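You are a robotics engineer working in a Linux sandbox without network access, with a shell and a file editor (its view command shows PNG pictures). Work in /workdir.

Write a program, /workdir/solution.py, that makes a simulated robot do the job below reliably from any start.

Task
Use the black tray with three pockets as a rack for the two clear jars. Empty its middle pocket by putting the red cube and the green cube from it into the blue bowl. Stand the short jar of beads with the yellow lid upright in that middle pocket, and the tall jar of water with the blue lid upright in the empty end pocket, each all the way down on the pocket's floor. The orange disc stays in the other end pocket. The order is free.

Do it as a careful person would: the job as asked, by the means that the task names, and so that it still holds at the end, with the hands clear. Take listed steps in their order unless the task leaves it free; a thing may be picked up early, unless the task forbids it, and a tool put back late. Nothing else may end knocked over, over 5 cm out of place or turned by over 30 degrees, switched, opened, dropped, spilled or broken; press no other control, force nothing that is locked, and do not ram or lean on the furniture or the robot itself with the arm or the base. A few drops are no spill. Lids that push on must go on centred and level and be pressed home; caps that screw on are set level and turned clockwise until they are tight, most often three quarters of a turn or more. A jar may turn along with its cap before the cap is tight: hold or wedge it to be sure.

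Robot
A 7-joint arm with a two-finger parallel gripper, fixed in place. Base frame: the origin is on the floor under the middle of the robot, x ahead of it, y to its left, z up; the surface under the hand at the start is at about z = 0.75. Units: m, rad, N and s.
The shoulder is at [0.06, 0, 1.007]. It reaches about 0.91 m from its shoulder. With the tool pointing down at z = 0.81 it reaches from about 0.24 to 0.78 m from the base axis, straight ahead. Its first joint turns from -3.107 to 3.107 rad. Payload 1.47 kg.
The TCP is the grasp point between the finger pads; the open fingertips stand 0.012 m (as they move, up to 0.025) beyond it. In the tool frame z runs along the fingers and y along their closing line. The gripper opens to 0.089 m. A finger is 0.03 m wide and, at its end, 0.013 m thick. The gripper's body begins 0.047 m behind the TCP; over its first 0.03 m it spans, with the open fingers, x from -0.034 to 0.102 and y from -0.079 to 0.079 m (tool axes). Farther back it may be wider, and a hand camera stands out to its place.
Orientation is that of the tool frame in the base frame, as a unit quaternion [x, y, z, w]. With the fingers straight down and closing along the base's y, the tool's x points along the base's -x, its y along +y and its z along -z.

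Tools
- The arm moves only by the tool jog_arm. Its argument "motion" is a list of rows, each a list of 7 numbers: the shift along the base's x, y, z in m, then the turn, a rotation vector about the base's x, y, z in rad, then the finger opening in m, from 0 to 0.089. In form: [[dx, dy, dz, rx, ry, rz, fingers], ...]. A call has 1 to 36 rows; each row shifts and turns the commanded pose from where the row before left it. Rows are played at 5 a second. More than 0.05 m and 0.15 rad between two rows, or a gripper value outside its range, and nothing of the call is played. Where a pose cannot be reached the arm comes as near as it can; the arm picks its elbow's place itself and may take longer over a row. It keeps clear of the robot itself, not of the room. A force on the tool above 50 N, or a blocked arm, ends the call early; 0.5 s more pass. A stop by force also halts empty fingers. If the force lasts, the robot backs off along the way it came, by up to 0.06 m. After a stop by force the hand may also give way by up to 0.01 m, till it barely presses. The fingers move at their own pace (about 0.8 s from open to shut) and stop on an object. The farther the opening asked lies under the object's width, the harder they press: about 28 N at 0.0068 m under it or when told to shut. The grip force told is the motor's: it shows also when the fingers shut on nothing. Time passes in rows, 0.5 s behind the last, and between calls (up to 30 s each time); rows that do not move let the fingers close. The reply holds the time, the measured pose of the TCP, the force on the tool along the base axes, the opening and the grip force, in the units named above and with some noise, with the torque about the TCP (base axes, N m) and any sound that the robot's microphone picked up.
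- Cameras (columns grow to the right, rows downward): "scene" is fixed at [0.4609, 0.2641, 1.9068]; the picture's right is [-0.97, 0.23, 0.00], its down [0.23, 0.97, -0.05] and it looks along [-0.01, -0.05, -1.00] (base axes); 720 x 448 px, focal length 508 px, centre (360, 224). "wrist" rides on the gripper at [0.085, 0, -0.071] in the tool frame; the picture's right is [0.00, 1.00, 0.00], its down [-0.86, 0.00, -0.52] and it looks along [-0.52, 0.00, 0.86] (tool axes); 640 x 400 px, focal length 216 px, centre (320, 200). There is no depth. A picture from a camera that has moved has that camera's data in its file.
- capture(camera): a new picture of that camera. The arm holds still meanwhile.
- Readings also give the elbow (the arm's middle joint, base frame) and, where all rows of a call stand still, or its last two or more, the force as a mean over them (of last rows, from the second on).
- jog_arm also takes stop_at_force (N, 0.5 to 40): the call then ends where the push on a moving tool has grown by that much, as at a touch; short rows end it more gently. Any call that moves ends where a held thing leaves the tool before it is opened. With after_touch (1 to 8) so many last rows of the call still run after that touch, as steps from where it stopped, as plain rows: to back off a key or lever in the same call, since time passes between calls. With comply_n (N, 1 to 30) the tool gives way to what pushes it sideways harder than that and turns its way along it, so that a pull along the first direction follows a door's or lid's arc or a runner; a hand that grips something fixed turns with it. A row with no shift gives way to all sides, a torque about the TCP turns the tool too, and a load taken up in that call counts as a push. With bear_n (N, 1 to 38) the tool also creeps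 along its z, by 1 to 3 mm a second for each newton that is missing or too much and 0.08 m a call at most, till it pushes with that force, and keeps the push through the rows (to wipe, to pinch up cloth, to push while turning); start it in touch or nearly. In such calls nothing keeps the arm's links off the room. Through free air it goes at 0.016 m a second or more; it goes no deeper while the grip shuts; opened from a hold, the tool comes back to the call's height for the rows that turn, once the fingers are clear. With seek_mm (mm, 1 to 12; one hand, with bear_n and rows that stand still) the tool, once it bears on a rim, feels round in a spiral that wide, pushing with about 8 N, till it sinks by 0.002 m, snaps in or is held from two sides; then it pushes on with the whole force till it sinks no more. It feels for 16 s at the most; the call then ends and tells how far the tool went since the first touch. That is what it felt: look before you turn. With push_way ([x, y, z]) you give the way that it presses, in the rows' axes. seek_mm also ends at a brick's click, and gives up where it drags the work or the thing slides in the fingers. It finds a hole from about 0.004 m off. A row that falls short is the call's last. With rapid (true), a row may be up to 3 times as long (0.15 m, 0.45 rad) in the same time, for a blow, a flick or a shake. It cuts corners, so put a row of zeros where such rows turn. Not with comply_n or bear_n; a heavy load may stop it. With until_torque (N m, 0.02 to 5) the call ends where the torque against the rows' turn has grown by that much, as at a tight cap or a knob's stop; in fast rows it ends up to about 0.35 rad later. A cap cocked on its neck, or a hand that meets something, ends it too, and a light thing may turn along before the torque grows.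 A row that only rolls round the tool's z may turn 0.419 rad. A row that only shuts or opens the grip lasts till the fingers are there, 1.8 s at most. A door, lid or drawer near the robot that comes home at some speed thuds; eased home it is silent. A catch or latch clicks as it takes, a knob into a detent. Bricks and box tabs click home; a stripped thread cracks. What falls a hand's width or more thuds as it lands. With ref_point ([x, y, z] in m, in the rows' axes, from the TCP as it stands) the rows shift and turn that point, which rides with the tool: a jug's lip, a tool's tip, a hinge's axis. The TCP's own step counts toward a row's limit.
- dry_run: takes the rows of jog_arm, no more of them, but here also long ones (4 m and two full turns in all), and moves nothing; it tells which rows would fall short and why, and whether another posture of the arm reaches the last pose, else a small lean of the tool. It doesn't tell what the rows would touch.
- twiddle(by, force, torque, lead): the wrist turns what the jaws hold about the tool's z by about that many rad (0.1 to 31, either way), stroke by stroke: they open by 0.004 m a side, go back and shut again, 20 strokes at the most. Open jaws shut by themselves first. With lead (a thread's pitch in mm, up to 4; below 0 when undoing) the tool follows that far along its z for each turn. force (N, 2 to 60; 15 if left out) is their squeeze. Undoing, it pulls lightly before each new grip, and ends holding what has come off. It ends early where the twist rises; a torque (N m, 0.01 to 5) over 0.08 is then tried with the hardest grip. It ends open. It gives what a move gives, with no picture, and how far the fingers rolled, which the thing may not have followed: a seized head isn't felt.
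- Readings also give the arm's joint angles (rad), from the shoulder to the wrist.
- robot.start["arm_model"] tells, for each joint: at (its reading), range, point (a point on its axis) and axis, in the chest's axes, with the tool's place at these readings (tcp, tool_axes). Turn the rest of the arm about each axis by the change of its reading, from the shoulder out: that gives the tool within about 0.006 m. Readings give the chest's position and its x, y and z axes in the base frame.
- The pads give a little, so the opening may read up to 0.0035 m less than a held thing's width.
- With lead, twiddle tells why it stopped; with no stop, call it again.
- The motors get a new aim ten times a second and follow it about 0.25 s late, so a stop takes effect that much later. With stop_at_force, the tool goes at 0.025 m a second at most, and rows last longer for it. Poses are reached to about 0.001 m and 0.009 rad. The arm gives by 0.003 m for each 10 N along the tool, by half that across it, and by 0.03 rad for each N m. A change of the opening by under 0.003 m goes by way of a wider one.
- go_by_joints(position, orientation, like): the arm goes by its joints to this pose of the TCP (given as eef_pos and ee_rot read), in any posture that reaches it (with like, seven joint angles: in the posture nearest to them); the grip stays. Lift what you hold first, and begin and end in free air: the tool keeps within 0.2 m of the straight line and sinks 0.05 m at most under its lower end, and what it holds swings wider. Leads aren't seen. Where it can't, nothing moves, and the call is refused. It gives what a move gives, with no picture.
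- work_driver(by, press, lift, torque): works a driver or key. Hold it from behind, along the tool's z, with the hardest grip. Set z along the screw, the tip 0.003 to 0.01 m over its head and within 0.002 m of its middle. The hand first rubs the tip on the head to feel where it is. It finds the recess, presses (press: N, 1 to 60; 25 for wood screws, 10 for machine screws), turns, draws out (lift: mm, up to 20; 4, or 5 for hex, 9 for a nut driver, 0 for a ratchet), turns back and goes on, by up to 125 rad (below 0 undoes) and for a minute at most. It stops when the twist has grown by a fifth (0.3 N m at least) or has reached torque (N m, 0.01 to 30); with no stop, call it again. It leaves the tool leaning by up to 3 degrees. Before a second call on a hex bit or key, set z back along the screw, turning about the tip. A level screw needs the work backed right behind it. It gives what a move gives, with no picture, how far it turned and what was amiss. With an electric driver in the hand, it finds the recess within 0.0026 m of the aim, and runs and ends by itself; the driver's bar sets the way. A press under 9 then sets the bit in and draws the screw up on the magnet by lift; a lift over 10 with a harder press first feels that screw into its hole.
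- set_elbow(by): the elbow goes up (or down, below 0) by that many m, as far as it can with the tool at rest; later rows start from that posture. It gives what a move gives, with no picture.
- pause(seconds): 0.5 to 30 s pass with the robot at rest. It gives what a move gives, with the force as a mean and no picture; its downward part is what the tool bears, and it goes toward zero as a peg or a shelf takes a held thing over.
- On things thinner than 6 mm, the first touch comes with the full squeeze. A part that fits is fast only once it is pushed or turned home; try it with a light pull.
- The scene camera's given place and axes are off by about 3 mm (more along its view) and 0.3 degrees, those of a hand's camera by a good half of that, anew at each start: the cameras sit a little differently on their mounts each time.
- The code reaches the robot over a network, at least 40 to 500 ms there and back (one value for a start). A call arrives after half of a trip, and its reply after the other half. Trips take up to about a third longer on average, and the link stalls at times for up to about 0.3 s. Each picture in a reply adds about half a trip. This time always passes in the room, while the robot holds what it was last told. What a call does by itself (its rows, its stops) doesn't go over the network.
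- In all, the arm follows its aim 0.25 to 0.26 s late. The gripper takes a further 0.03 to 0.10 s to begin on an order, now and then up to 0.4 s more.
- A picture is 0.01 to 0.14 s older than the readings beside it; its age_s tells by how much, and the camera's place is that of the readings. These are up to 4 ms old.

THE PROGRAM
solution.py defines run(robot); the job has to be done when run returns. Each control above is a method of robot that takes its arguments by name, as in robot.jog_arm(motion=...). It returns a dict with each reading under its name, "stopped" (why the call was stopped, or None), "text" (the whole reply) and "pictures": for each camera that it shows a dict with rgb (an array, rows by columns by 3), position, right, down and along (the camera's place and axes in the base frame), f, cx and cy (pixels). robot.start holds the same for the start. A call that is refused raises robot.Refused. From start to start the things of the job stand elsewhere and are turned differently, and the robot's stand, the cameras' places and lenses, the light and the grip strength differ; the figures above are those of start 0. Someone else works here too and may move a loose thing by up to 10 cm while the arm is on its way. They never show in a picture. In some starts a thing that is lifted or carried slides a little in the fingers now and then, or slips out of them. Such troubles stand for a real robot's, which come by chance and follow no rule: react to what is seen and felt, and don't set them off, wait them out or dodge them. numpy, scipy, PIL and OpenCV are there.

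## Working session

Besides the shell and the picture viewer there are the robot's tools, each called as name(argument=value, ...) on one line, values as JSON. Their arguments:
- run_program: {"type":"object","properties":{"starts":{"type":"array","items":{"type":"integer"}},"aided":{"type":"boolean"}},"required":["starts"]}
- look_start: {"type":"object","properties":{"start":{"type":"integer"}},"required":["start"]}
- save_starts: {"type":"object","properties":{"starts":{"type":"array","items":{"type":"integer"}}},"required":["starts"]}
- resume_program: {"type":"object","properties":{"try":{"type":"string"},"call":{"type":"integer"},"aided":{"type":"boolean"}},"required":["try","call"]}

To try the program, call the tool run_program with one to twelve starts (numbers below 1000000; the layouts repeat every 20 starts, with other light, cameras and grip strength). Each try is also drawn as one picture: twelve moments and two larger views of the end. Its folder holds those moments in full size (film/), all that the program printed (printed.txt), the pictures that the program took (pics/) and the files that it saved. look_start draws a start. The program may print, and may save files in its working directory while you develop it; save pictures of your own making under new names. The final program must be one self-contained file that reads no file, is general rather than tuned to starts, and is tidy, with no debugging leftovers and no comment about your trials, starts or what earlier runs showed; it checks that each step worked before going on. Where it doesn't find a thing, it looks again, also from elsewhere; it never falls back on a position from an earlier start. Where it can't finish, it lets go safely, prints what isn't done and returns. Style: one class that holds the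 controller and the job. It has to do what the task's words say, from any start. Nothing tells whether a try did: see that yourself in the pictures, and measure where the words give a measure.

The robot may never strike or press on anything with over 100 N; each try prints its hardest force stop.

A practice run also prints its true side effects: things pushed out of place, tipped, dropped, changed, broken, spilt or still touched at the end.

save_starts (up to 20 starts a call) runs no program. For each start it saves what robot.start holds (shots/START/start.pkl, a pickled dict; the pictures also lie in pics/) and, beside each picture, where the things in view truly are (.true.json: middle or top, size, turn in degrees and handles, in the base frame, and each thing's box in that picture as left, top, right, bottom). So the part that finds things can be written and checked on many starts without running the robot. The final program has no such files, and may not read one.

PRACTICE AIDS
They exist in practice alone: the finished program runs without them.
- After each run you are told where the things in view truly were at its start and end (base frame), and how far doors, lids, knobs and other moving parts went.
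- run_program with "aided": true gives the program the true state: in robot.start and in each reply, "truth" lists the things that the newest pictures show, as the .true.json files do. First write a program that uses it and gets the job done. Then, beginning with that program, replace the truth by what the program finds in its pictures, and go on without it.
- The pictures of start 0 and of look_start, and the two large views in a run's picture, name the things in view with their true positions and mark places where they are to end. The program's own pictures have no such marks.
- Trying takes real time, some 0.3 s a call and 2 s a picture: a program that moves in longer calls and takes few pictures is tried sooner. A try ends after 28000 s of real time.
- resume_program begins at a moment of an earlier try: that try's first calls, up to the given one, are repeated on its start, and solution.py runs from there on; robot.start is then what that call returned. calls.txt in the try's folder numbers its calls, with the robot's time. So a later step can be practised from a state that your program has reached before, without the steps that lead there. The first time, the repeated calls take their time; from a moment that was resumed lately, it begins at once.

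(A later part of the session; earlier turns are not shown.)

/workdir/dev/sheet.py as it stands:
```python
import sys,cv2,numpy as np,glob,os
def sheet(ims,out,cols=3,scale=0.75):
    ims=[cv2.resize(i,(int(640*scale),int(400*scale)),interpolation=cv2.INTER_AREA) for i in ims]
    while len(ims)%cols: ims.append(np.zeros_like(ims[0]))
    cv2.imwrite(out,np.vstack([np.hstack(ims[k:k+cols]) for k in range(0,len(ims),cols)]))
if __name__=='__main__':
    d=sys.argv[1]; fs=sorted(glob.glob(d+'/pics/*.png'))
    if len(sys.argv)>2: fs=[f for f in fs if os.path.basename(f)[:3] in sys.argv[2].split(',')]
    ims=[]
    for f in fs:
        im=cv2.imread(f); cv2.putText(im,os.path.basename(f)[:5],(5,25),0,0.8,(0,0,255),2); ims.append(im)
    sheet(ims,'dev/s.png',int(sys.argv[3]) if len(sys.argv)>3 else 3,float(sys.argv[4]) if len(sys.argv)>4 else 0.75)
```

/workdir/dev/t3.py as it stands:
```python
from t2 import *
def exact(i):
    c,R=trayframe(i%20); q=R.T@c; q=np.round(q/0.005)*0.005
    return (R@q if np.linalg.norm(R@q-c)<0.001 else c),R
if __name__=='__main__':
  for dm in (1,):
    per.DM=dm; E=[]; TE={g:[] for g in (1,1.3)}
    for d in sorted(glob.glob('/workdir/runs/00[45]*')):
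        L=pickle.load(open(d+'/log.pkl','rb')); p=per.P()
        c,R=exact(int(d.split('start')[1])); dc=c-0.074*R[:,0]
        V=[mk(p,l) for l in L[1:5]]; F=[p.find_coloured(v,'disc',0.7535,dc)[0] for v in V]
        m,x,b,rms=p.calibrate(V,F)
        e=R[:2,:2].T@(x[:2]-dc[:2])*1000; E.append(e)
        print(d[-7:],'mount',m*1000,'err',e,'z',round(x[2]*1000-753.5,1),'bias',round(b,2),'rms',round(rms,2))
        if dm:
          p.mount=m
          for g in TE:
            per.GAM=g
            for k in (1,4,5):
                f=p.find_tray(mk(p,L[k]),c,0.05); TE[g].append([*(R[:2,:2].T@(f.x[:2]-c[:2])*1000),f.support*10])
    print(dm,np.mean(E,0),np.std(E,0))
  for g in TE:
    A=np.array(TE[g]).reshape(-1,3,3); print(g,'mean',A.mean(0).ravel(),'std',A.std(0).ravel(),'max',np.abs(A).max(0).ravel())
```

View /workdir/dev/s.png

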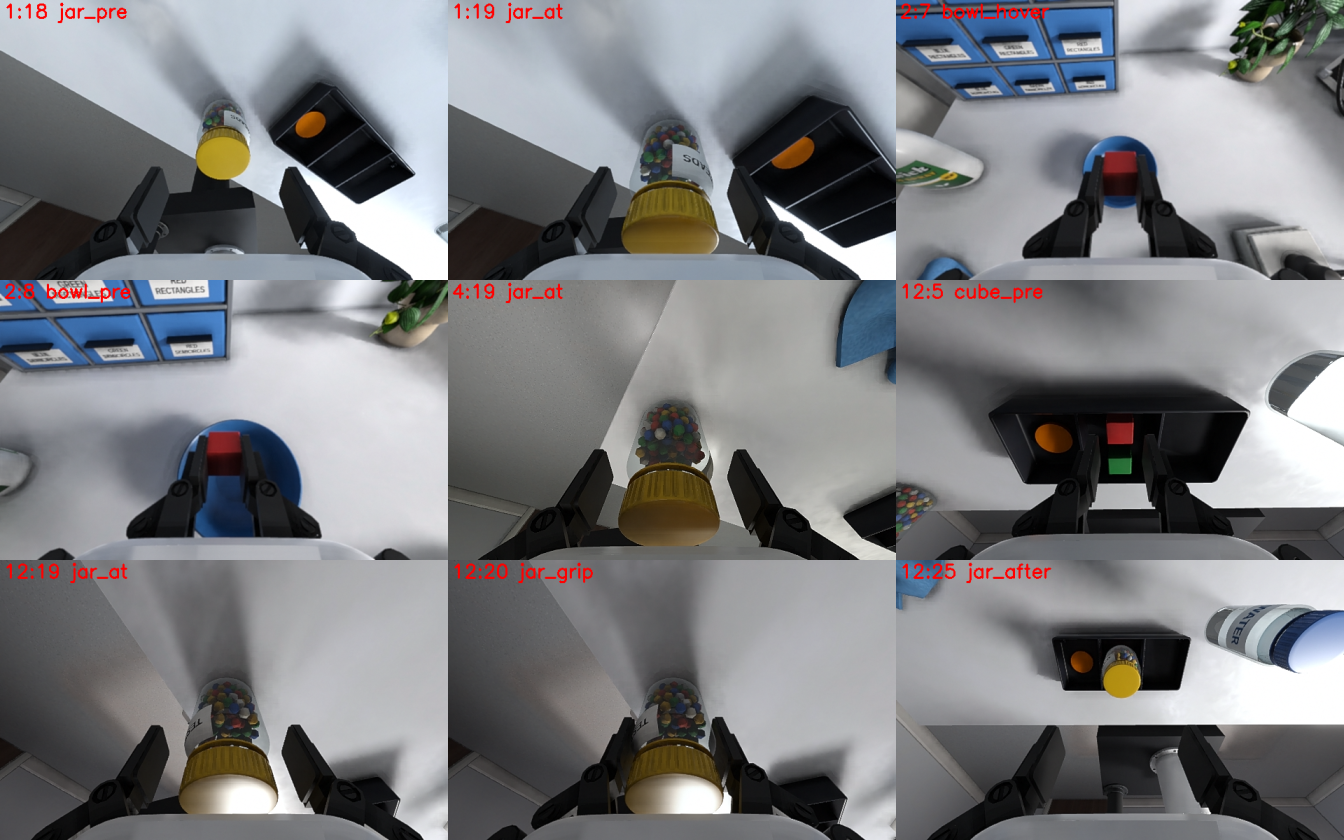

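```bash
cd /workdir && ls -la . dev runs | head -120
```

```text
.:
total 44
drwxr-xr-x  7 agent agent 4096 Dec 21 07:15 .
drwxr-xr-x 22 root  root  4096 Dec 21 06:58 ..
drwxr-xr-x  2 agent agent 4096 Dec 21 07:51 dev
drwxr-xr-x  2 agent agent 4096 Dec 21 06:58 pics
drwxr-xr-x 15 agent agent 4096 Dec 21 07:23 runs
drwxr-xr-x 62 agent agent 4096 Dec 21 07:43 shots
-rw-r--r--  1 agent agent 8285 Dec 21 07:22 solution.py
drwxr-xr-x  3 agent agent 4096 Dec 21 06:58 start0

dev:
total 18740
drwxr-xr-x 2 agent agent    4096 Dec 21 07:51 .
drwxr-xr-x 7 agent agent    4096 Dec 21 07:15 ..
-rw-r--r-- 1 agent agent    7460 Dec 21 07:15 aided1.py
-rw-r--r-- 1 agent agent    8285 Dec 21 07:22 aided2.py
-rw-r--r-- 1 agent agent    1186 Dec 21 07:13 clut.py
-rw-r--r-- 1 agent agent    1637 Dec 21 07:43 col.py
-rw-r--r-- 1 agent agent    1114 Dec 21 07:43 common.py
-rw-r--r-- 1 agent agent     484 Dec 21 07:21 logsheet.py
-rw-r--r-- 1 agent agent 1864461 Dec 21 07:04 m_scene_0.png
-rw-r--r-- 1 agent agent 1761569 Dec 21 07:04 m_scene_1.png
-rw-r--r-- 1 agent agent 1701432 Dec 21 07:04 m_scene_2.png
-rw-r--r-- 1 agent agent 1827917 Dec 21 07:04 m_scene_3.png
-rw-r--r-- 1 agent agent 1820250 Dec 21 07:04 m_scene_4.png
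-rw-r--r-- 1 agent agent 1296435 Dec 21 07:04 m_wrist_0.png
-rw-r--r-- 1 agent agent 1376723 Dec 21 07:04 m_wrist_1.png
-rw-r--r-- 1 agent agent 1336147 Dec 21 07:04 m_wrist_2.png
-rw-r--r-- 1 agent agent 1352996 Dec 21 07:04 m_wrist_3.png
-rw-r--r-- 1 agent agent 1314470 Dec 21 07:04 m_wrist_4.png
-rw-r--r-- 1 agent agent     435 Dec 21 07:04 mont.py
-rw-r--r-- 1 agent agent   14074 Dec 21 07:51 per.py
-rw-r--r-- 1 agent agent 1358107 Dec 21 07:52 s.png
-rw-r--r-- 1 agent agent 2048618 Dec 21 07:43 s2.png
-rw-r--r-- 1 agent agent     752 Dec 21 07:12 sheet.py
-rw-r--r-- 1 agent agent    1109 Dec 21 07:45 t1.py
-rw-r--r-- 1 agent agent     977 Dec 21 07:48 t2.py
-rw-r--r-- 1 agent agent    1113 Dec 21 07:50 t3.py
-rw-r--r-- 1 agent agent    3065 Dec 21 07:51 t4.py
-rw-r--r-- 1 agent agent    1186 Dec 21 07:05 tr.py
-rw-r--r-- 1 agent agent    1014 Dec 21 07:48 v1.py
-rw-r--r-- 1 agent agent     443 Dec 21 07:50 v2.py

runs:
total 60
drwxr-xr-x 15 agent agent 4096 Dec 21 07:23 .
drwxr-xr-x  7 agent agent 4096 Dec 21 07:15 ..
drwxr-xr-x  4 agent agent 4096 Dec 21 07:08 002_start0
drwxr-xr-x  4 agent agent 4096 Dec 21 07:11 003_start0
drwxr-xr-x  4 agent agent 4096 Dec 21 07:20 004_start1
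drwxr-xr-x  4 agent agent 4096 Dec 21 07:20 004_start2
drwxr-xr-x  4 agent agent 4096 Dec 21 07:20 004_start4
drwxr-xr-x  4 agent agent 4096 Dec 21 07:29 005_start10
drwxr-xr-x  4 agent agent 4096 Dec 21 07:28 005_start12
drwxr-xr-x  4 agent agent 4096 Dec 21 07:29 005_start17
drwxr-xr-x  4 agent agent 4096 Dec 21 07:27 005_start3
drwxr-xr-x  4 agent agent 4096 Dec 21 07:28 005_start5
drwxr-xr-x  4 agent agent 4096 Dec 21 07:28 005_start6
drwxr-xr-x  4 agent agent 4096 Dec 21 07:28 005_start8
drwxr-xr-x  4 agent agent 4096 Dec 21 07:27 005_start9
```

```bash
cd /workdir && cat dev/per.py
```

```text
from types import SimpleNamespace

import cv2
import numpy as np
from scipy.optimize import least_squares
from scipy.spatial.transform import Rotation

UP = np.array([0.0, 0.0, 1.0])
TRAY = (0.224, 0.096, 0.032)
POCKET = (0.068, 0.088)
PITCH = 0.074
FLOOR = 0.0035
CUBE = 0.025
DISC = (0.0205, 0.005)
BOWL = (0.059, 0.046)
LID = 0.015
JARS = {"bead jar": SimpleNamespace(radius=0.030, height=0.096, lid=0.0255, pocket=0),
        "water jar": SimpleNamespace(radius=0.031, height=0.151, lid=0.0263, pocket=1)}
CUBES = ("red cube", "green cube")
HUES = {"red cube": (1, 12), "disc": (27, 9), "bead jar": (46, 10), "green cube": (131, 25),
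        "water jar": (214, 18), "bowl": (214, 18)}


class P:
    def __init__(self):
        self.table = 0.75
        self.mount = np.zeros(6)
        self.shoulder = np.array([0.06, 0, 1.007])

    @staticmethod
    def heading(yaw):
        return np.array([np.cos(yaw), np.sin(yaw), 0.0])

    @staticmethod
    def spin(yaw):
        return Rotation.from_rotvec(yaw * UP).as_matrix()

    @staticmethod
    def box(xs, ys, zs):
        return np.array([[x, y, z] for x in xs for y in ys for z in zs], float)

    @staticmethod
    def drum(radius, heights, count=36):
        a = np.linspace(0, 2 * np.pi, count, endpoint=False)
        return np.vstack([np.column_stack([radius * np.cos(a), radius * np.sin(a), np.full(count, z)]) for z in heights])

    def shape(self, name):
        if name in CUBES:
            return self.box((-CUBE / 2, CUBE / 2), (-CUBE / 2, CUBE / 2), (0, CUBE))
        if name in JARS:
            jar = JARS[name]
            return self.drum(jar.lid, (jar.height - LID, jar.height))
        if name == "disc":
            return self.drum(DISC[0], (DISC[1],))
        corner = self.drum(0.005, (0, TRAY[2]), 12)
        return np.vstack([corner + c for c in self.box(*[(-s / 2 + 0.005, s / 2 - 0.005) for s in TRAY[:2]], (0,))])

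    @staticmethod
    def fingertip(gap):
        return np.sqrt(0.055 ** 2 - (gap / 2 - 0.009) ** 2) - 0.030

    def finger_parts(self, gap):
        tip, y = self.fingertip(gap), gap / 2
        pad = [(y, tip), (y + 0.013, tip), (y + 0.013, tip - 0.03), (y, tip - 0.04)]
        link = [(y + 0.013, tip - 0.03), (y + 0.035, tip - 0.056), (y + 0.035, tip - 0.068), (0.045, -0.07), (0.015, -0.07), (y, tip - 0.04)]
        return [np.array([[x, side * a, b] for a, b in part for x in (-half, half)])
                for part, half in ((pad, 0.015), (link, 0.019)) for side in (-1, 1)]

    def make_view(self, picture, wrist, tool=None, gap=None):
        rgb = picture["rgb"].astype(np.float32)
        pixels = rgb[::4, ::4].reshape(-1, 3)
        high, low = pixels.max(1), pixels.min(1)
        pale = (high < 245) & (low > 0.75 * high) & (high >= np.percentile(high, 50))
        image = rgb / (np.median(pixels[pale], 0) if pale.sum() > 50 else 200.0)
        hue, sat, value = cv2.split(cv2.cvtColor(cv2.GaussianBlur(image.astype(np.float32), (0, 0), 0.7), cv2.COLOR_RGB2HSV))
        vivid = np.clip(sat * value / (value + 0.12) / 0.5, 0, 1)
        maps = {name: vivid * np.clip(2 - 2 * np.abs((hue - mid + 180) % 360 - 180) / (1.5 * width), 0, 1)
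                for name, (mid, width) in HUES.items()}
        maps["tray"] = np.clip((0.62 - value) / 0.45, 0, 1)
        red, green, blue = cv2.split(image.astype(np.float32))
        sharp = dict(maps, **{"tray": -(red + green + blue) / 3, "disc": red - blue, "red cube": red - (green + blue) / 2, "green cube": 1.5 * green - 0.75 * (red + blue)})
        view = SimpleNamespace(image=image, maps=maps, sharp=sharp, wrist=wrist, f=picture["f"],
                               centre=np.array([picture["cx"], picture["cy"]]) - OFF,
                               position=np.array(picture["position"], float),
                               axes=np.array([picture[k] for k in ("right", "down", "along")], float),
                               free=np.ones(value.shape, np.uint8))
        if wrist:
            view.free[int(0.875 * len(value)):] = 0
            for part in self.finger_parts(gap):
                self.hide(view, part @ tool[1].T + tool[0])
        return view

    def camera(self, view, mount=None):
        if not view.wrist:
            return view.position, view.axes
        mount = self.mount if mount is None else mount
        return view.position + mount[:3] @ view.axes, Rotation.from_rotvec(mount[3:]).as_matrix() @ view.axes

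    def project(self, view, points, mount=None):
        position, axes = self.camera(view, mount)
        local = (points - position) @ axes.T
        return view.centre + view.f * local[..., :2] / np.maximum(local[..., 2:], 0.01)

    def cast(self, view, pixel, z):
        position, axes = self.camera(view)
        ray = np.append((pixel - view.centre) / view.f, 1.0) @ axes
        return position + ray * (z - position[2]) / min(ray[2], -1e-3)

    def outline(self, view, points, mount=None):
        pixels = self.project(view, points, mount)
        return pixels[cv2.convexHull(pixels.astype(np.float32), returnPoints=False)[:, 0]]

    def hide(self, view, points):
        polygon = np.clip(self.outline(view, points), -9999, 9999).round().astype(np.int32)
        cv2.fillConvexPoly(view.free, polygon, 0)
        cv2.polylines(view.free, [polygon], True, 0, 12)

    @staticmethod
    def sample(image, pixels):
        pixels = pixels.astype(np.float32)
        return cv2.remap(image, pixels[..., 0], pixels[..., 1], cv2.INTER_LINEAR)

    @staticmethod
    def sides(polygon):
        step = np.roll(polygon, -1, 0) - polygon
        length = np.maximum(np.linalg.norm(step, axis=1), 1e-9)
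        return step, length, np.column_stack([step[:, 1], -step[:, 0]]) / length[:, None]

    def outside(self, polygon, pixels):
        _, length, normal = self.sides(polygon)
        return (pixels @ normal.T - (polygon * normal).sum(1))[:, length > 0.01].max(1)

    def edges(self, view, name, points, span):
        """Edge pixels of the thing's colour near an outline, and how many were sought."""
        pixels = self.project(view, points)
        hull = cv2.convexHull(pixels.astype(np.float32), returnPoints=False)[:, 0]
        polygon = pixels[hull]
        top = (points[hull, 2] > points[:, 2].max() - 0.001) | (name in JARS)
        step, length, normal = self.sides(polygon)
        ends = np.cumsum(length)
        at = (np.arange(120) + 0.5) * ends[-1] / 120
        side = np.searchsorted(ends, at)
        base = polygon[side] + step[side] * (1 - (ends[side] - at) / length[side])[:, None]
        offsets = np.arange(-span - 1, span + 1.01, 0.5)
        rays = base[:, None] + offsets[:, None] * normal[side][:, None]
        seen = (self.sample(view.free, rays).min(1) > 0) & (top & np.roll(top, -1))[side]
        profile = self.sample(view.sharp[name], rays)
        fall = np.maximum(profile[:, :-4] - profile[:, 4:], 0)
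        peak = fall.argmax(1)
        weight = fall ** 2 * (np.abs(np.arange(fall.shape[1]) - peak[:, None]) <= 3)
        shift = weight @ offsets[2:-2] / (weight.sum(1) + 1e-9)
        good = seen & (fall.max(1) > 0.08)
        return (base + shift[:, None] * normal[side])[good], seen.sum()

    def fit(self, view, name, place, guess, spread):
        """Fits place(parameters), a set of model points, to the thing's outline in a view."""
        guess, spread = np.array(guess, float), np.array(spread, float)
        x = np.zeros(len(guess))
        size = np.sqrt(cv2.contourArea(self.outline(view, place(guess)).astype(np.float32)))
        for share in (0.2, 0.1, 0.04):
            pixels, sought = self.edges(view, name, place(guess + x * spread), np.clip(round(share * size), 2, 14))
            if len(pixels) < 15:
                return None
            def misfit(v):
                return np.append(self.outside(self.outline(view, place(guess + v * spread)), pixels), v)
            x = least_squares(misfit, x, loss="cauchy", f_scale=max(1.0, 0.1 * share * size), diff_step=None, max_nfev=20, xtol=1e-3, ftol=1e-3).x
        close = np.abs(misfit(x)[:len(pixels)]) < max(1.5, 0.025 * size)
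        return SimpleNamespace(x=guess + x * spread, pixels=pixels[close], support=close.sum() / sought, seen=sought / 120)

    def placed(self, name, pose):
        return self.shape(name) @ self.spin(pose[3]).T + pose[:3]

    def overlap(self, view, polygon, blob):
        model = np.zeros(blob.shape, np.uint8)
        cv2.fillConvexPoly(model, (np.clip(polygon, -9999, 9999) * 16).astype(np.int32), 1, shift=4)
        model = (model & view.free) > 0
        return (model & blob).sum() / max((model | blob).sum(), 1)

    def blobs(self, view, name):
        mask = ((view.maps[name] > 0.5) & (view.free > 0)).astype(np.uint8)
        count, labels, stats, middles = cv2.connectedComponentsWithStats(cv2.morphologyEx(mask, cv2.MORPH_OPEN, np.ones((3, 3))))
        return [(labels == i, middles[i]) for i in range(1, count) if stats[i, cv2.CC_STAT_AREA] >= 15]

    def find_coloured(self, view, name, z, near=None, within=0.2, lift=1e-4):
        shape = self.shape(name)
        middle = shape[:, 2].mean()
        found = []
        for blob, pixel in self.blobs(view, name):
            spot = self.cast(view, pixel, z + middle)
            if np.linalg.norm((spot - self.shoulder)[:2]) > 1.0 or (near is not None and np.linalg.norm(spot[:2] - near[:2]) > within):
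                continue
            pose = np.array([spot[0], spot[1], z, 0.0])
            area = cv2.contourArea(self.outline(view, self.placed(name, pose)).astype(np.float32))
            if not 0.3 < blob.sum() / area < 2.5:
                continue
            if name in CUBES:
                pose[3] = max(np.arange(0, np.pi / 2, np.pi / 16), key=lambda a: self.overlap(view, self.outline(view, self.placed(name, [*pose[:3], a])), blob))
            fit = self.fit(view, name, lambda v: self.placed(name, v), pose, (0.01, 0.01, lift, 0.5 if name in CUBES else 1e-4))
            if fit:
                fit.score = self.overlap(view, self.outline(view, self.placed(name, fit.x)), blob)
                found.append(fit)
        return sorted(found, key=lambda f: -f.score)

    def plan_view(self, view, image, z, near, within, cell):
        ticks = np.arange(-within, within + cell / 2, cell)
        x, y = np.meshgrid(near[0] + ticks, near[1] + ticks)
        grid = np.stack([x, y, np.full_like(x, z)], -1)
        pixels = self.project(view, grid)
        return grid, self.sample(image, pixels), self.sample(view.free, pixels).astype(np.float32)

    def find_bowl(self, view, near=None, within=0.2):
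        if near is None:
            near, within = self.shoulder, 1.0
        cell = 0.002
        grid, plan, free = self.plan_view(view, np.dstack([view.image, view.maps["bowl"]]).astype(np.float32), self.table + BOWL[1], near, within + BOWL[0], cell)
        plan = cv2.GaussianBlur(plan, (0, 0), 0.8)
        level = np.log(plan[..., :3] + 0.1)
        gx, gy = np.gradient(level, axis=1), np.gradient(level, axis=0)
        free = cv2.erode(free, np.ones((5, 5)))
        power = cv2.blur((gx ** 2 + gy ** 2).sum(2), (3, 3)) + 0.05 ** 2
        even = cv2.blur((gx ** 2 - gy ** 2).sum(2), (3, 3)) / power * free
        odd = cv2.blur((2 * gx * gy).sum(2), (3, 3)) / power * free
        x, y = np.meshgrid(*[np.arange(-34, 35) * cell] * 2)
        radius, angle = np.hypot(x, y), np.arctan2(y, x)
        ring = np.exp(-0.5 * ((radius - BOWL[0]) / cell) ** 2)
        inner = (radius < BOWL[0] - cell) * radius
        def mean(image, kernel, total):
            return cv2.filter2D(image, -1, (kernel / total.sum()).astype(np.float32), borderType=cv2.BORDER_CONSTANT)
        seen = mean(free, ring, ring)
        rim = (mean(even, ring * np.cos(2 * angle), ring) + mean(odd, ring * np.sin(2 * angle), ring)) / np.maximum(seen, 0.6)
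        blue = mean(np.minimum(2 * plan[..., 3], 1) * free, inner, inner) / np.maximum(mean(free, inner, inner), 0.3)
        score = rim * np.clip(2 * blue - 0.7, 0, 1)
        best = np.unravel_index(score.argmax(), score.shape)
        return SimpleNamespace(x=np.array([*grid[best][:2], self.table, 0.0]), score=score[best], seen=seen[best], map=score, grid=grid)

    def find_tray(self, view, near=None, within=0.2):
        if near is None:
            near, within = self.shoulder, 0.9
        cell = 0.005
        solid = np.maximum.reduce([view.maps["tray"] * (1 - view.maps["bowl"]), view.maps["disc"], view.maps["red cube"], view.maps["green cube"]])
        grid, plan, free = self.plan_view(view, solid, self.table + 0.7 * TRAY[2], near, within + TRAY[0] / 2, cell)
        plan = (plan - 0.5) * free
        x, y = np.meshgrid(*[np.arange(-30, 31) * cell] * 2)
        best = (-1.0, None)
        for yaw in np.arange(0, np.pi, np.pi / 30):
            out = np.maximum(np.abs(x * np.cos(yaw) + y * np.sin(yaw)) - TRAY[0] / 2, np.abs(y * np.cos(yaw) - x * np.sin(yaw)) - TRAY[1] / 2)
            inner, ring = out < 0, (out > 0) & (out < 0.025)
            score = cv2.filter2D(plan, -1, (inner / inner.sum() - ring / ring.sum()).astype(np.float32), borderType=cv2.BORDER_CONSTANT)
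            at = np.unravel_index(score.argmax(), score.shape)
            if score[at] > best[0]:
                best = (score[at], np.array([*grid[at][:2], self.table, yaw]))
        fit = self.fit(view, "tray", lambda v: self.placed("tray", v), best[1], (0.01, 0.01, 1e-4, 0.1))
        if fit:
            fit.score = best[0]
        return fit
OFF = 0.5
GAM=2; DM=0; ZS=0.002
def calibrate(self, views, fits):
    start = np.array([*np.mean([f.x[:2] for f in fits],0), self.table+FLOOR])
    spread = np.array([0.002]*3+[0.003]*3+[0.02,0.02,ZS,1.0])
    def misfit(v):
        x = v*spread; pts = self.shape('disc')+start+x[6:9]
        return np.concatenate([0.7*(self.outside(self.outline(w, pts, x[:6]), f.pixels)-x[9]) for w,f in zip(views,fits)]+[v*0.5])
    r = least_squares(misfit, np.zeros(10), loss='soft_l1', f_scale=0.5)
    x = r.x*spread
    return x[:6], start+x[6:9], x[9], np.median(np.abs(r.fun[:-10]))/0.7
P.calibrate=calibrate
```

```bash
cd /workdir && cat dev/aided2.py && cat dev/common.py && cat dev/logsheet.py && cat dev/t4.py
```

```text
import numpy as np, pickle
from scipy.spatial.transform import Rotation as Rot
UP=np.array([0,0,1.])
import builtins
LOG=open('log.txt','w')
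def print(*a):
    builtins.print(*a,file=LOG,flush=True)

def orient(yaw, tilt):
    r=np.array([np.cos(yaw),np.sin(yaw),0])
    z=np.sin(tilt)*r-np.cos(tilt)*UP; x=np.cos(tilt)*r+np.sin(tilt)*UP
    return Rot.from_matrix(np.column_stack([x,np.cross(z,x),z]))
def wrap(a): return (a+np.pi)%(2*np.pi)-np.pi
SH=np.array([.06,0,1.007])
def stretch(p,R):
    z=R.as_matrix()[:,2]; d=p-0.247*z-SH; a=d@z; return np.hypot(a,np.linalg.norm(d-a*z)-0.076)
def lean_for(p,yaw,m=0.02):
    L=np.radians(np.arange(0,61,2.5)); s=np.array([stretch(p,orient(yaw,l)) for l in L])
    ok=s<0.6487-m
    return L[np.argmax(ok)] if ok.any() else L[np.argmin(s)]
def az(p): return np.arctan2(p[1],p[0]-.06)
class J:
    def __init__(s,robot):
        s.r=robot; s.last=robot.start; s.g=0.089; s.log=[]; s.T={}
        s.p=np.array(s.last['eef_pos']); s.R=Rot.from_quat(s.last['ee_rot']); s.note(robot.start)
    def note(s,rep):
        N={}
        for t in rep['truth']: N.setdefault(t['name'],[]).append(t)
        for n,L in N.items():
            if n in('sample bowl','bead jar','water jar','black sorting tray') and n in s.T:
                d=np.array(L[0]['centre'])-s.T[n][0]['centre']
                if np.linalg.norm(d)>0.004 and n!=getattr(s,'held',''): print('  MOVED',n,d.round(3),'yaw',L[0]['yaw']-s.T[n][0]['yaw'],'t',s.last['time_s'],'tcp-obj',(s.p-s.T[n][0]['centre']).round(3))
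            if n=='wooden cube' and n in s.T:
                for t in L:
                    d=min(np.linalg.norm(np.array(t['centre'])-u['centre']) for u in s.T[n])
                    if d>0.004 and t['centre'][2]<0.7675 and len(s.T[n])==2: print('  MOVED cube',t['centre'],t['yaw'],[u['centre'] for u in s.T[n]],'t',s.last['time_s'],s.p.round(3))
            s.T[n]=L
    def go(s,p,R=None,v=0.04,tag='',**k):
        R=s.R if R is None else R; p=np.array(p,float)
        d=p-s.p; w=(R*s.R.inv()).as_rotvec()
        n=int(max(1,np.ceil(1.3*np.linalg.norm(d)/v),np.ceil(1.3*np.linalg.norm(w)/0.14)))
        f=np.minimum(np.minimum(np.arange(n)+1,n-np.arange(n)),max(1,n//4+1)).astype(float); f/=f.sum()
        while f.max()*np.linalg.norm(d)>0.049 or f.max()*np.linalg.norm(w)>0.149: n+=1; f=np.ones(n)/n
        for i in range(0,n,36):
            s.last=s.r.jog_arm(motion=[[*(d*a),*(w*a),s.g] for a in f[i:i+36]],**k)
            if s.last['stopped']: break
        m=np.array(s.last['eef_pos']); Rm=Rot.from_quat(s.last['ee_rot'])
        if s.last['stopped']: s.p=m; s.R=R if np.linalg.norm(w)<1e-6 else Rm
        else: s.p,s.R=p,R
        extra=[k for k in s.last if k not in ('stopped','text','time_s','eef_pos','ee_rot','contact_force','moment','finger_gap','grip_force','joint angles','elbow',"joints allow a turn about the tool's z of",'chest position','chest axes','truth','pictures')]
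        print('go',tag,np.round(p,3),'err',np.round((m-p)*1000,1),'rot',np.round((Rm*R.inv()).magnitude(),4),s.last['stopped'],np.round(s.last['joint angles'],2).tolist(),s.last['time_s'],s.last['contact_force'],s.last['finger_gap'],s.last['grip_force'],[(e,s.last[e]) for e in extra if not e.startswith('stopped')])
    def grip(s,g):
        s.g=g; s.last=s.r.jog_arm(motion=[[0,0,0,0,0,0,g]]); print('grip',g,s.last['finger_gap'],s.last['grip_force'],s.last['time_s'])
    def cap(s,tag,c='wrist'):
        r=s.r.capture(camera=c); s.note(r)
        s.log.append(dict(tag=tag,cam=c,pic=r['pictures'][c],truth=r['truth'],T=dict(s.T),read={k:v for k,v in s.last.items() if k not in('pictures','truth','text')}))
        if getattr(s,'held','') in s.T:
            t=s.T[s.held][0]; print('  held',(Rot.from_quat(s.last['ee_rot']).inv().apply(np.array(t['centre'])-s.last['eef_pos'])*1000).round(1),'tilt',t['tilt'])
    def C(s,n): return np.array(s.T[n][0]['centre'])
    def view(s,pt,yaw,lean,h):
        R=orient(yaw,lean); a=R.apply([-0.52,0,0.855]); cam=pt-a*h; return cam-R.apply([0.085,0,-0.071]),R
    def tray(s):
        t=s.T['sorting tray middle compartment'][0]; c=np.array(t['top']); y=np.radians(t['yaw'])+np.pi/2
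        if abs(wrap(y-az(c)))>np.pi/2: y+=np.pi
        return c,y
    def travel(s,p,R,z=0.95,tag=''):
        if s.p[2]<z-0.005: s.go([*s.p[:2],z],tag='up')
        s.go([*p[:2],max(z,p[2])],R,tag=tag)
        if p[2]<z: s.go(p,tag='down')
    def run(s):
        cs=[np.array(t['centre']) for t in s.T['wooden cube']]; c=(cs[0]+cs[1])/2
        s.T.setdefault('sorting tray middle compartment',[dict(top=[c[0],c[1],.753],yaw=s.T['wooden cube'][0]['yaw'])])
        j=s.last['joint angles']; turn=-j[6]
        for k in range(2): s.go(s.p,s.R*Rot.from_rotvec([0,0,turn/2]))
        s.cap('survey','scene')
        c,y=s.tray()
        for dy,l,h in((0,0.5,0.27),(0.9,0.2,0.26),(-0.9,0.2,0.26)):
            s.go(*s.view(c,y+dy,l,h+0.04),tag='cal'); s.cap('cal')
        for n in range(2):
            c,y=s.tray(); R=orient(y,0); r=s.r.set_elbow(by=0.1); print('elbow',r['joint angles'],r['time_s'],r['eef_pos'],r['stopped'])
            s.g=0.036; s.travel(c+[0,0,0.14],R); s.cap('cube_hover')
            for _ in range(3):
                c,y=s.tray(); R=orient(y,0)
                cube=min((np.array(t['centre']) for t in s.T['wooden cube']),key=lambda q:np.linalg.norm(q-c))
                s.go([*cube[:2],0.82],R); s.cap('cube_pre')
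                if min(np.linalg.norm(np.array(t['centre'])-cube) for t in s.T['wooden cube'])<0.003: break
            s.go([*cube[:2],0.785],stop_at_force=6); s.grip(0); s.go([*cube[:2],0.9]); s.cap('cube_up')
            b=s.C('sample bowl'); yb=az(b); rel=np.array([b[0],b[1],0.79]); l=lean_for(rel,yb)
            s.travel(rel+[0,0,0.13]-0.06*np.array([np.cos(yb),np.sin(yb),0]),orient(yb,max(l,0.3)),z=0.92); s.cap('bowl_hover')
            for _ in range(3):
                b=s.C('sample bowl'); yb=az(b); rel=np.array([b[0],b[1],0.79]); l=lean_for(rel,yb); R=orient(yb,l)
                rel=rel-R.apply([0,0,0.01])*[1,1,0]+np.array([np.cos(yb),np.sin(yb),0])*0.013*(1-2*n)+UP*0.018*np.sin(l)
                s.go(rel+[0,0,0.05],R); s.cap('bowl_pre')
                if np.linalg.norm(s.C('sample bowl')-b)<0.005: break
            s.go(rel,stop_at_force=4); s.grip(0.034); s.go(s.p+[0,0,0.05]); s.g=0.089
            s.go(rel+[0,0,0.13]-0.06*np.array([np.cos(yb),np.sin(yb),0]),orient(yb,max(l,0.3))); s.cap('bowl_after')
        for name,zg,top,pocket in(('bead jar',0.815,0.846,'sorting tray middle compartment'),('water jar',0.868,0.901,'sorting tray right compartment')):
            s.cap('prejar','scene'); r=s.r.set_elbow(by=0.1); print('elbow',r['joint angles'],r['time_s'],r['eef_pos'],r['stopped'])
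            b=s.C(name); b[2]=zg; yb=az(b); l=lean_for(b,yb); R=orient(yb,l)
            s.travel(b-R.apply([0,0,0.14]),R,z=0.97); s.cap('jar_hover')
            for _ in range(3):
                b=s.C(name); b[2]=zg; yb=az(b); l=lean_for(b,yb); R=orient(yb,l)
                s.go(b-R.apply([0,0,0.07]),R); s.cap('jar_pre')
                if np.linalg.norm(s.C(name)[:2]-b[:2])<0.003: break
            s.go(b,stop_at_force=5); s.cap('jar_at'); s.grip(0); s.held=name; s.cap('jar_grip')
            s.go(b+[0,0,0.06],v=0.025); s.cap('jar_up')
            c,y=s.tray(); R=orient(y,l); pk=np.array(s.T[pocket][0]['top']); out=np.array([np.cos(y),np.sin(y),0])
            zc=zg+(0.06 if name=='bead jar' else 0.115)
            s.go([*s.p[:2],zc],v=0.025)
            s.go([*(pk-0.1*out)[:2],zc],R,v=0.03); s.cap('tray_hover')
            for _ in range(3):
                c,y=s.tray(); R=orient(y,l); pk=np.array(s.T[pocket][0]['top'])
                s.go([*pk[:2],zc],R); s.go([*pk[:2],zg+0.045]); s.cap('tray_pre')
                if np.linalg.norm(s.tray()[0]-c)<0.003: break
            off=s.C(name)-pk; s.go(s.p-off*[1,1,0],tag='fix')
            s.go([*s.p[:2],zg-0.005],stop_at_force=5); s.cap('jar_down'); s.grip(0.074); s.held=''
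            s.go(s.p-s.R.apply([0,0,0.07])); s.g=0.089; s.go(s.p+[0,0,0.08]); s.cap('jar_after')
            if s.T[name][0]['tilt']>10: break
        s.cap('end','scene')
def run(robot):
    j=J(robot)
    try: j.run()
    except Exception as e: print('EXC',repr(e))
    finally: pickle.dump(j.log,open('log.pkl','wb'))
import pickle, json, numpy as np, cv2
def load(i): return pickle.load(open(f'/workdir/shots/{i}/start.pkl','rb'))
def truth(i):
    T={}
    for c in ['scene','wrist']:
        for t in json.load(open(f'/workdir/shots/{i}/pics/000_{c}.true.json'))['things']:
            L=T.setdefault(t['name'],[])
            if not any(x.get('centre')==t.get('centre') for x in L): L.append(t)
    return T
def trayframe(i):
    T=truth(i); cs=[np.array(t['centre']) for t in T['wooden cube']]
    c=(cs[0]+cs[1])/2; a=np.radians(T['wooden cube'][0]['yaw']); c[2]=0
    return c,np.array([[np.cos(a),-np.sin(a),0],[np.sin(a),np.cos(a),0],[0,0,1]])
def ray(p,u,v): return p['along']+(u-p['cx'])/p['f']*p['right']+(v-p['cy'])/p['f']*p['down']
def proj(p,X):
    d=np.asarray(X)-p['position']; z=d@p['along']
    return np.stack([p['cx']+p['f']*(d@p['right'])/z,p['cy']+p['f']*(d@p['down'])/z],-1)
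import glob
def layout_truth(i):
    T={}
    for k in range(i%20,200,20):
        try: t=truth(k)
        except FileNotFoundError: continue
        for n,L in t.items():
            if len(L)>len(T.get(n,[])): T[n]=L
    return T
import sys,pickle,cv2
sys.path.insert(0,'/workdir/dev')
from sheet import sheet
L=pickle.load(open(sys.argv[1]+'/log.pkl','rb'))
idx=[int(x) for x in sys.argv[2].split(',')] if len(sys.argv)>2 else range(len(L))
ims=[]
for i in idx:
    im=L[i]['pic']['rgb'][...,::-1].copy(); cv2.putText(im,f"{i} {L[i].get('tag','')}",(5,25),0,0.9,(0,0,255),2); ims.append(im)
sheet(ims,'/workdir/dev/s.png',int(sys.argv[3]) if len(sys.argv)>3 else 3,float(sys.argv[4]) if len(sys.argv)>4 else 0.6)
from t3 import *
import collections
S=collections.defaultdict(list)
def axis(r): return Rotation.from_quat(r['ee_rot']).as_matrix()
for d in sorted(glob.glob('/workdir/runs/00[45]*')):
    L=pickle.load(open(d+'/log.pkl','rb')); p=per.P()
    c,R=exact(int(d.split('start')[1])); dc=c-0.074*R[:,0]
    V=[mk(p,l) for l in L[1:5]]; F=[p.find_coloured(v,'disc',0.7535,dc)[0] for v in V]
    p.mount=p.calibrate(V,F)[0]; jar='bead jar'
    for k,l in enumerate(L):
        tag=l['tag']
        if l['cam']!='wrist': continue
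        v=mk(p,l); T=l['T']; Rt=axis(l['read']); tcp=np.array(l['read']['eef_pos'])
        def rec(key,f,tr,Rf=R,extra=()):
            if not f: print('MISS',d[-7:],k,key); return
            e=(Rf.T@np.append(f.x[:2]-tr[:2],0))[:2]*1000
            S[key].append([*e,f.score*10,getattr(f,'support',0)*10,f.seen*10,*extra])
            if np.abs(e).max()>(8 if 'bowl' in key else 3.5): print('BAD',d[-7:],k,key,e,f.score,getattr(f,'support',0))
        if k==1 or tag in('cube_hover','cube_pre','bowl_after'):
            for t in T['wooden cube']:
                x=np.array(t['centre'])
                if (np.linalg.norm(x-c-[0,0,.766])<0.05)==(tag=='bowl_after'): continue
                F=sum([p.find_coloured(v,n,x[2]-.0125,x,0.015) for n in per.CUBES],[])
                rec('cube '+tag,F[0] if F else None,x,extra=[(np.degrees(F[0].x[3])-t['yaw']+45)%90-45] if F else [])
        if tag in('bowl_hover','bowl_pre','bowl_after'):
            if tag!='bowl_after': p.hide(v,p.box(*[(-.015,.015)]*2,(0,.035))@Rt.T+tcp)
            x=np.array(T['sample bowl'][0]['centre']); rec(tag,p.find_bowl(v,x,.12),x)
        x=np.array(T[jar][0]['centre']); J=per.JARS[jar]
        Rz=p.spin(np.arctan2(-Rt[0,1],Rt[1,1])+np.pi)
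        if tag in('jar_hover','jar_pre','jar_at','jar_after'):
            z=x[2]-(.0465 if jar[0]=='b' else .074)
            F=p.find_coloured(v,jar,z,x,.1); F2=p.find_coloured(v,jar,z,x,.1,0.02)
            rec(jar+tag,F[0] if F else None,x,Rz,[(F2[0].x[2]-z)*1000] if F else [])
        if tag in('jar_grip','jar_up','tray_hover','tray_pre','jar_down') and T[jar][0]['tilt']<3:
            top=x+[0,0,J.height-(.0465 if jar[0]=='b' else .074)]
            pts=p.shape(jar)-[0,0,J.height]
            f=p.fit(v,jar,lambda q:pts@Rotation.from_rotvec(q[3]*Rz[:,1]).as_matrix().T+top+Rz@q[:3],[0.003,0,0.003,0],[.01,.002,.01,.1])
            S[jar+' held'].append([*(f.x[:3]*1000),np.degrees(f.x[3]),f.support*10,f.seen*10])
            if tag[:4]=='tray':
                p.hide(v,p.drum(J.radius+.002,(-J.height,0))+top)
                f=p.fit(v,'tray',lambda q:p.placed('tray',q),[c[0]+.003,c[1]-.002,.75,np.arctan2(R[1,0],R[0,0])+.02],(0.01,0.01,1e-4,0.1))
                if f: f.score=0
                rec(jar+tag,f,np.array(T['black sorting tray'][0]['centre']))
        if tag=='jar_after': jar='water jar'
        if k==1 or tag in('cube_hover','cube_pre'): rec('tray '+tag,p.find_tray(v,c),c)
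for k,A in S.items():
    A=np.array(A); print(f'{k:22s}',len(A),'mean',A.mean(0),'sd',A.std(0),'min',A.min(0))
```

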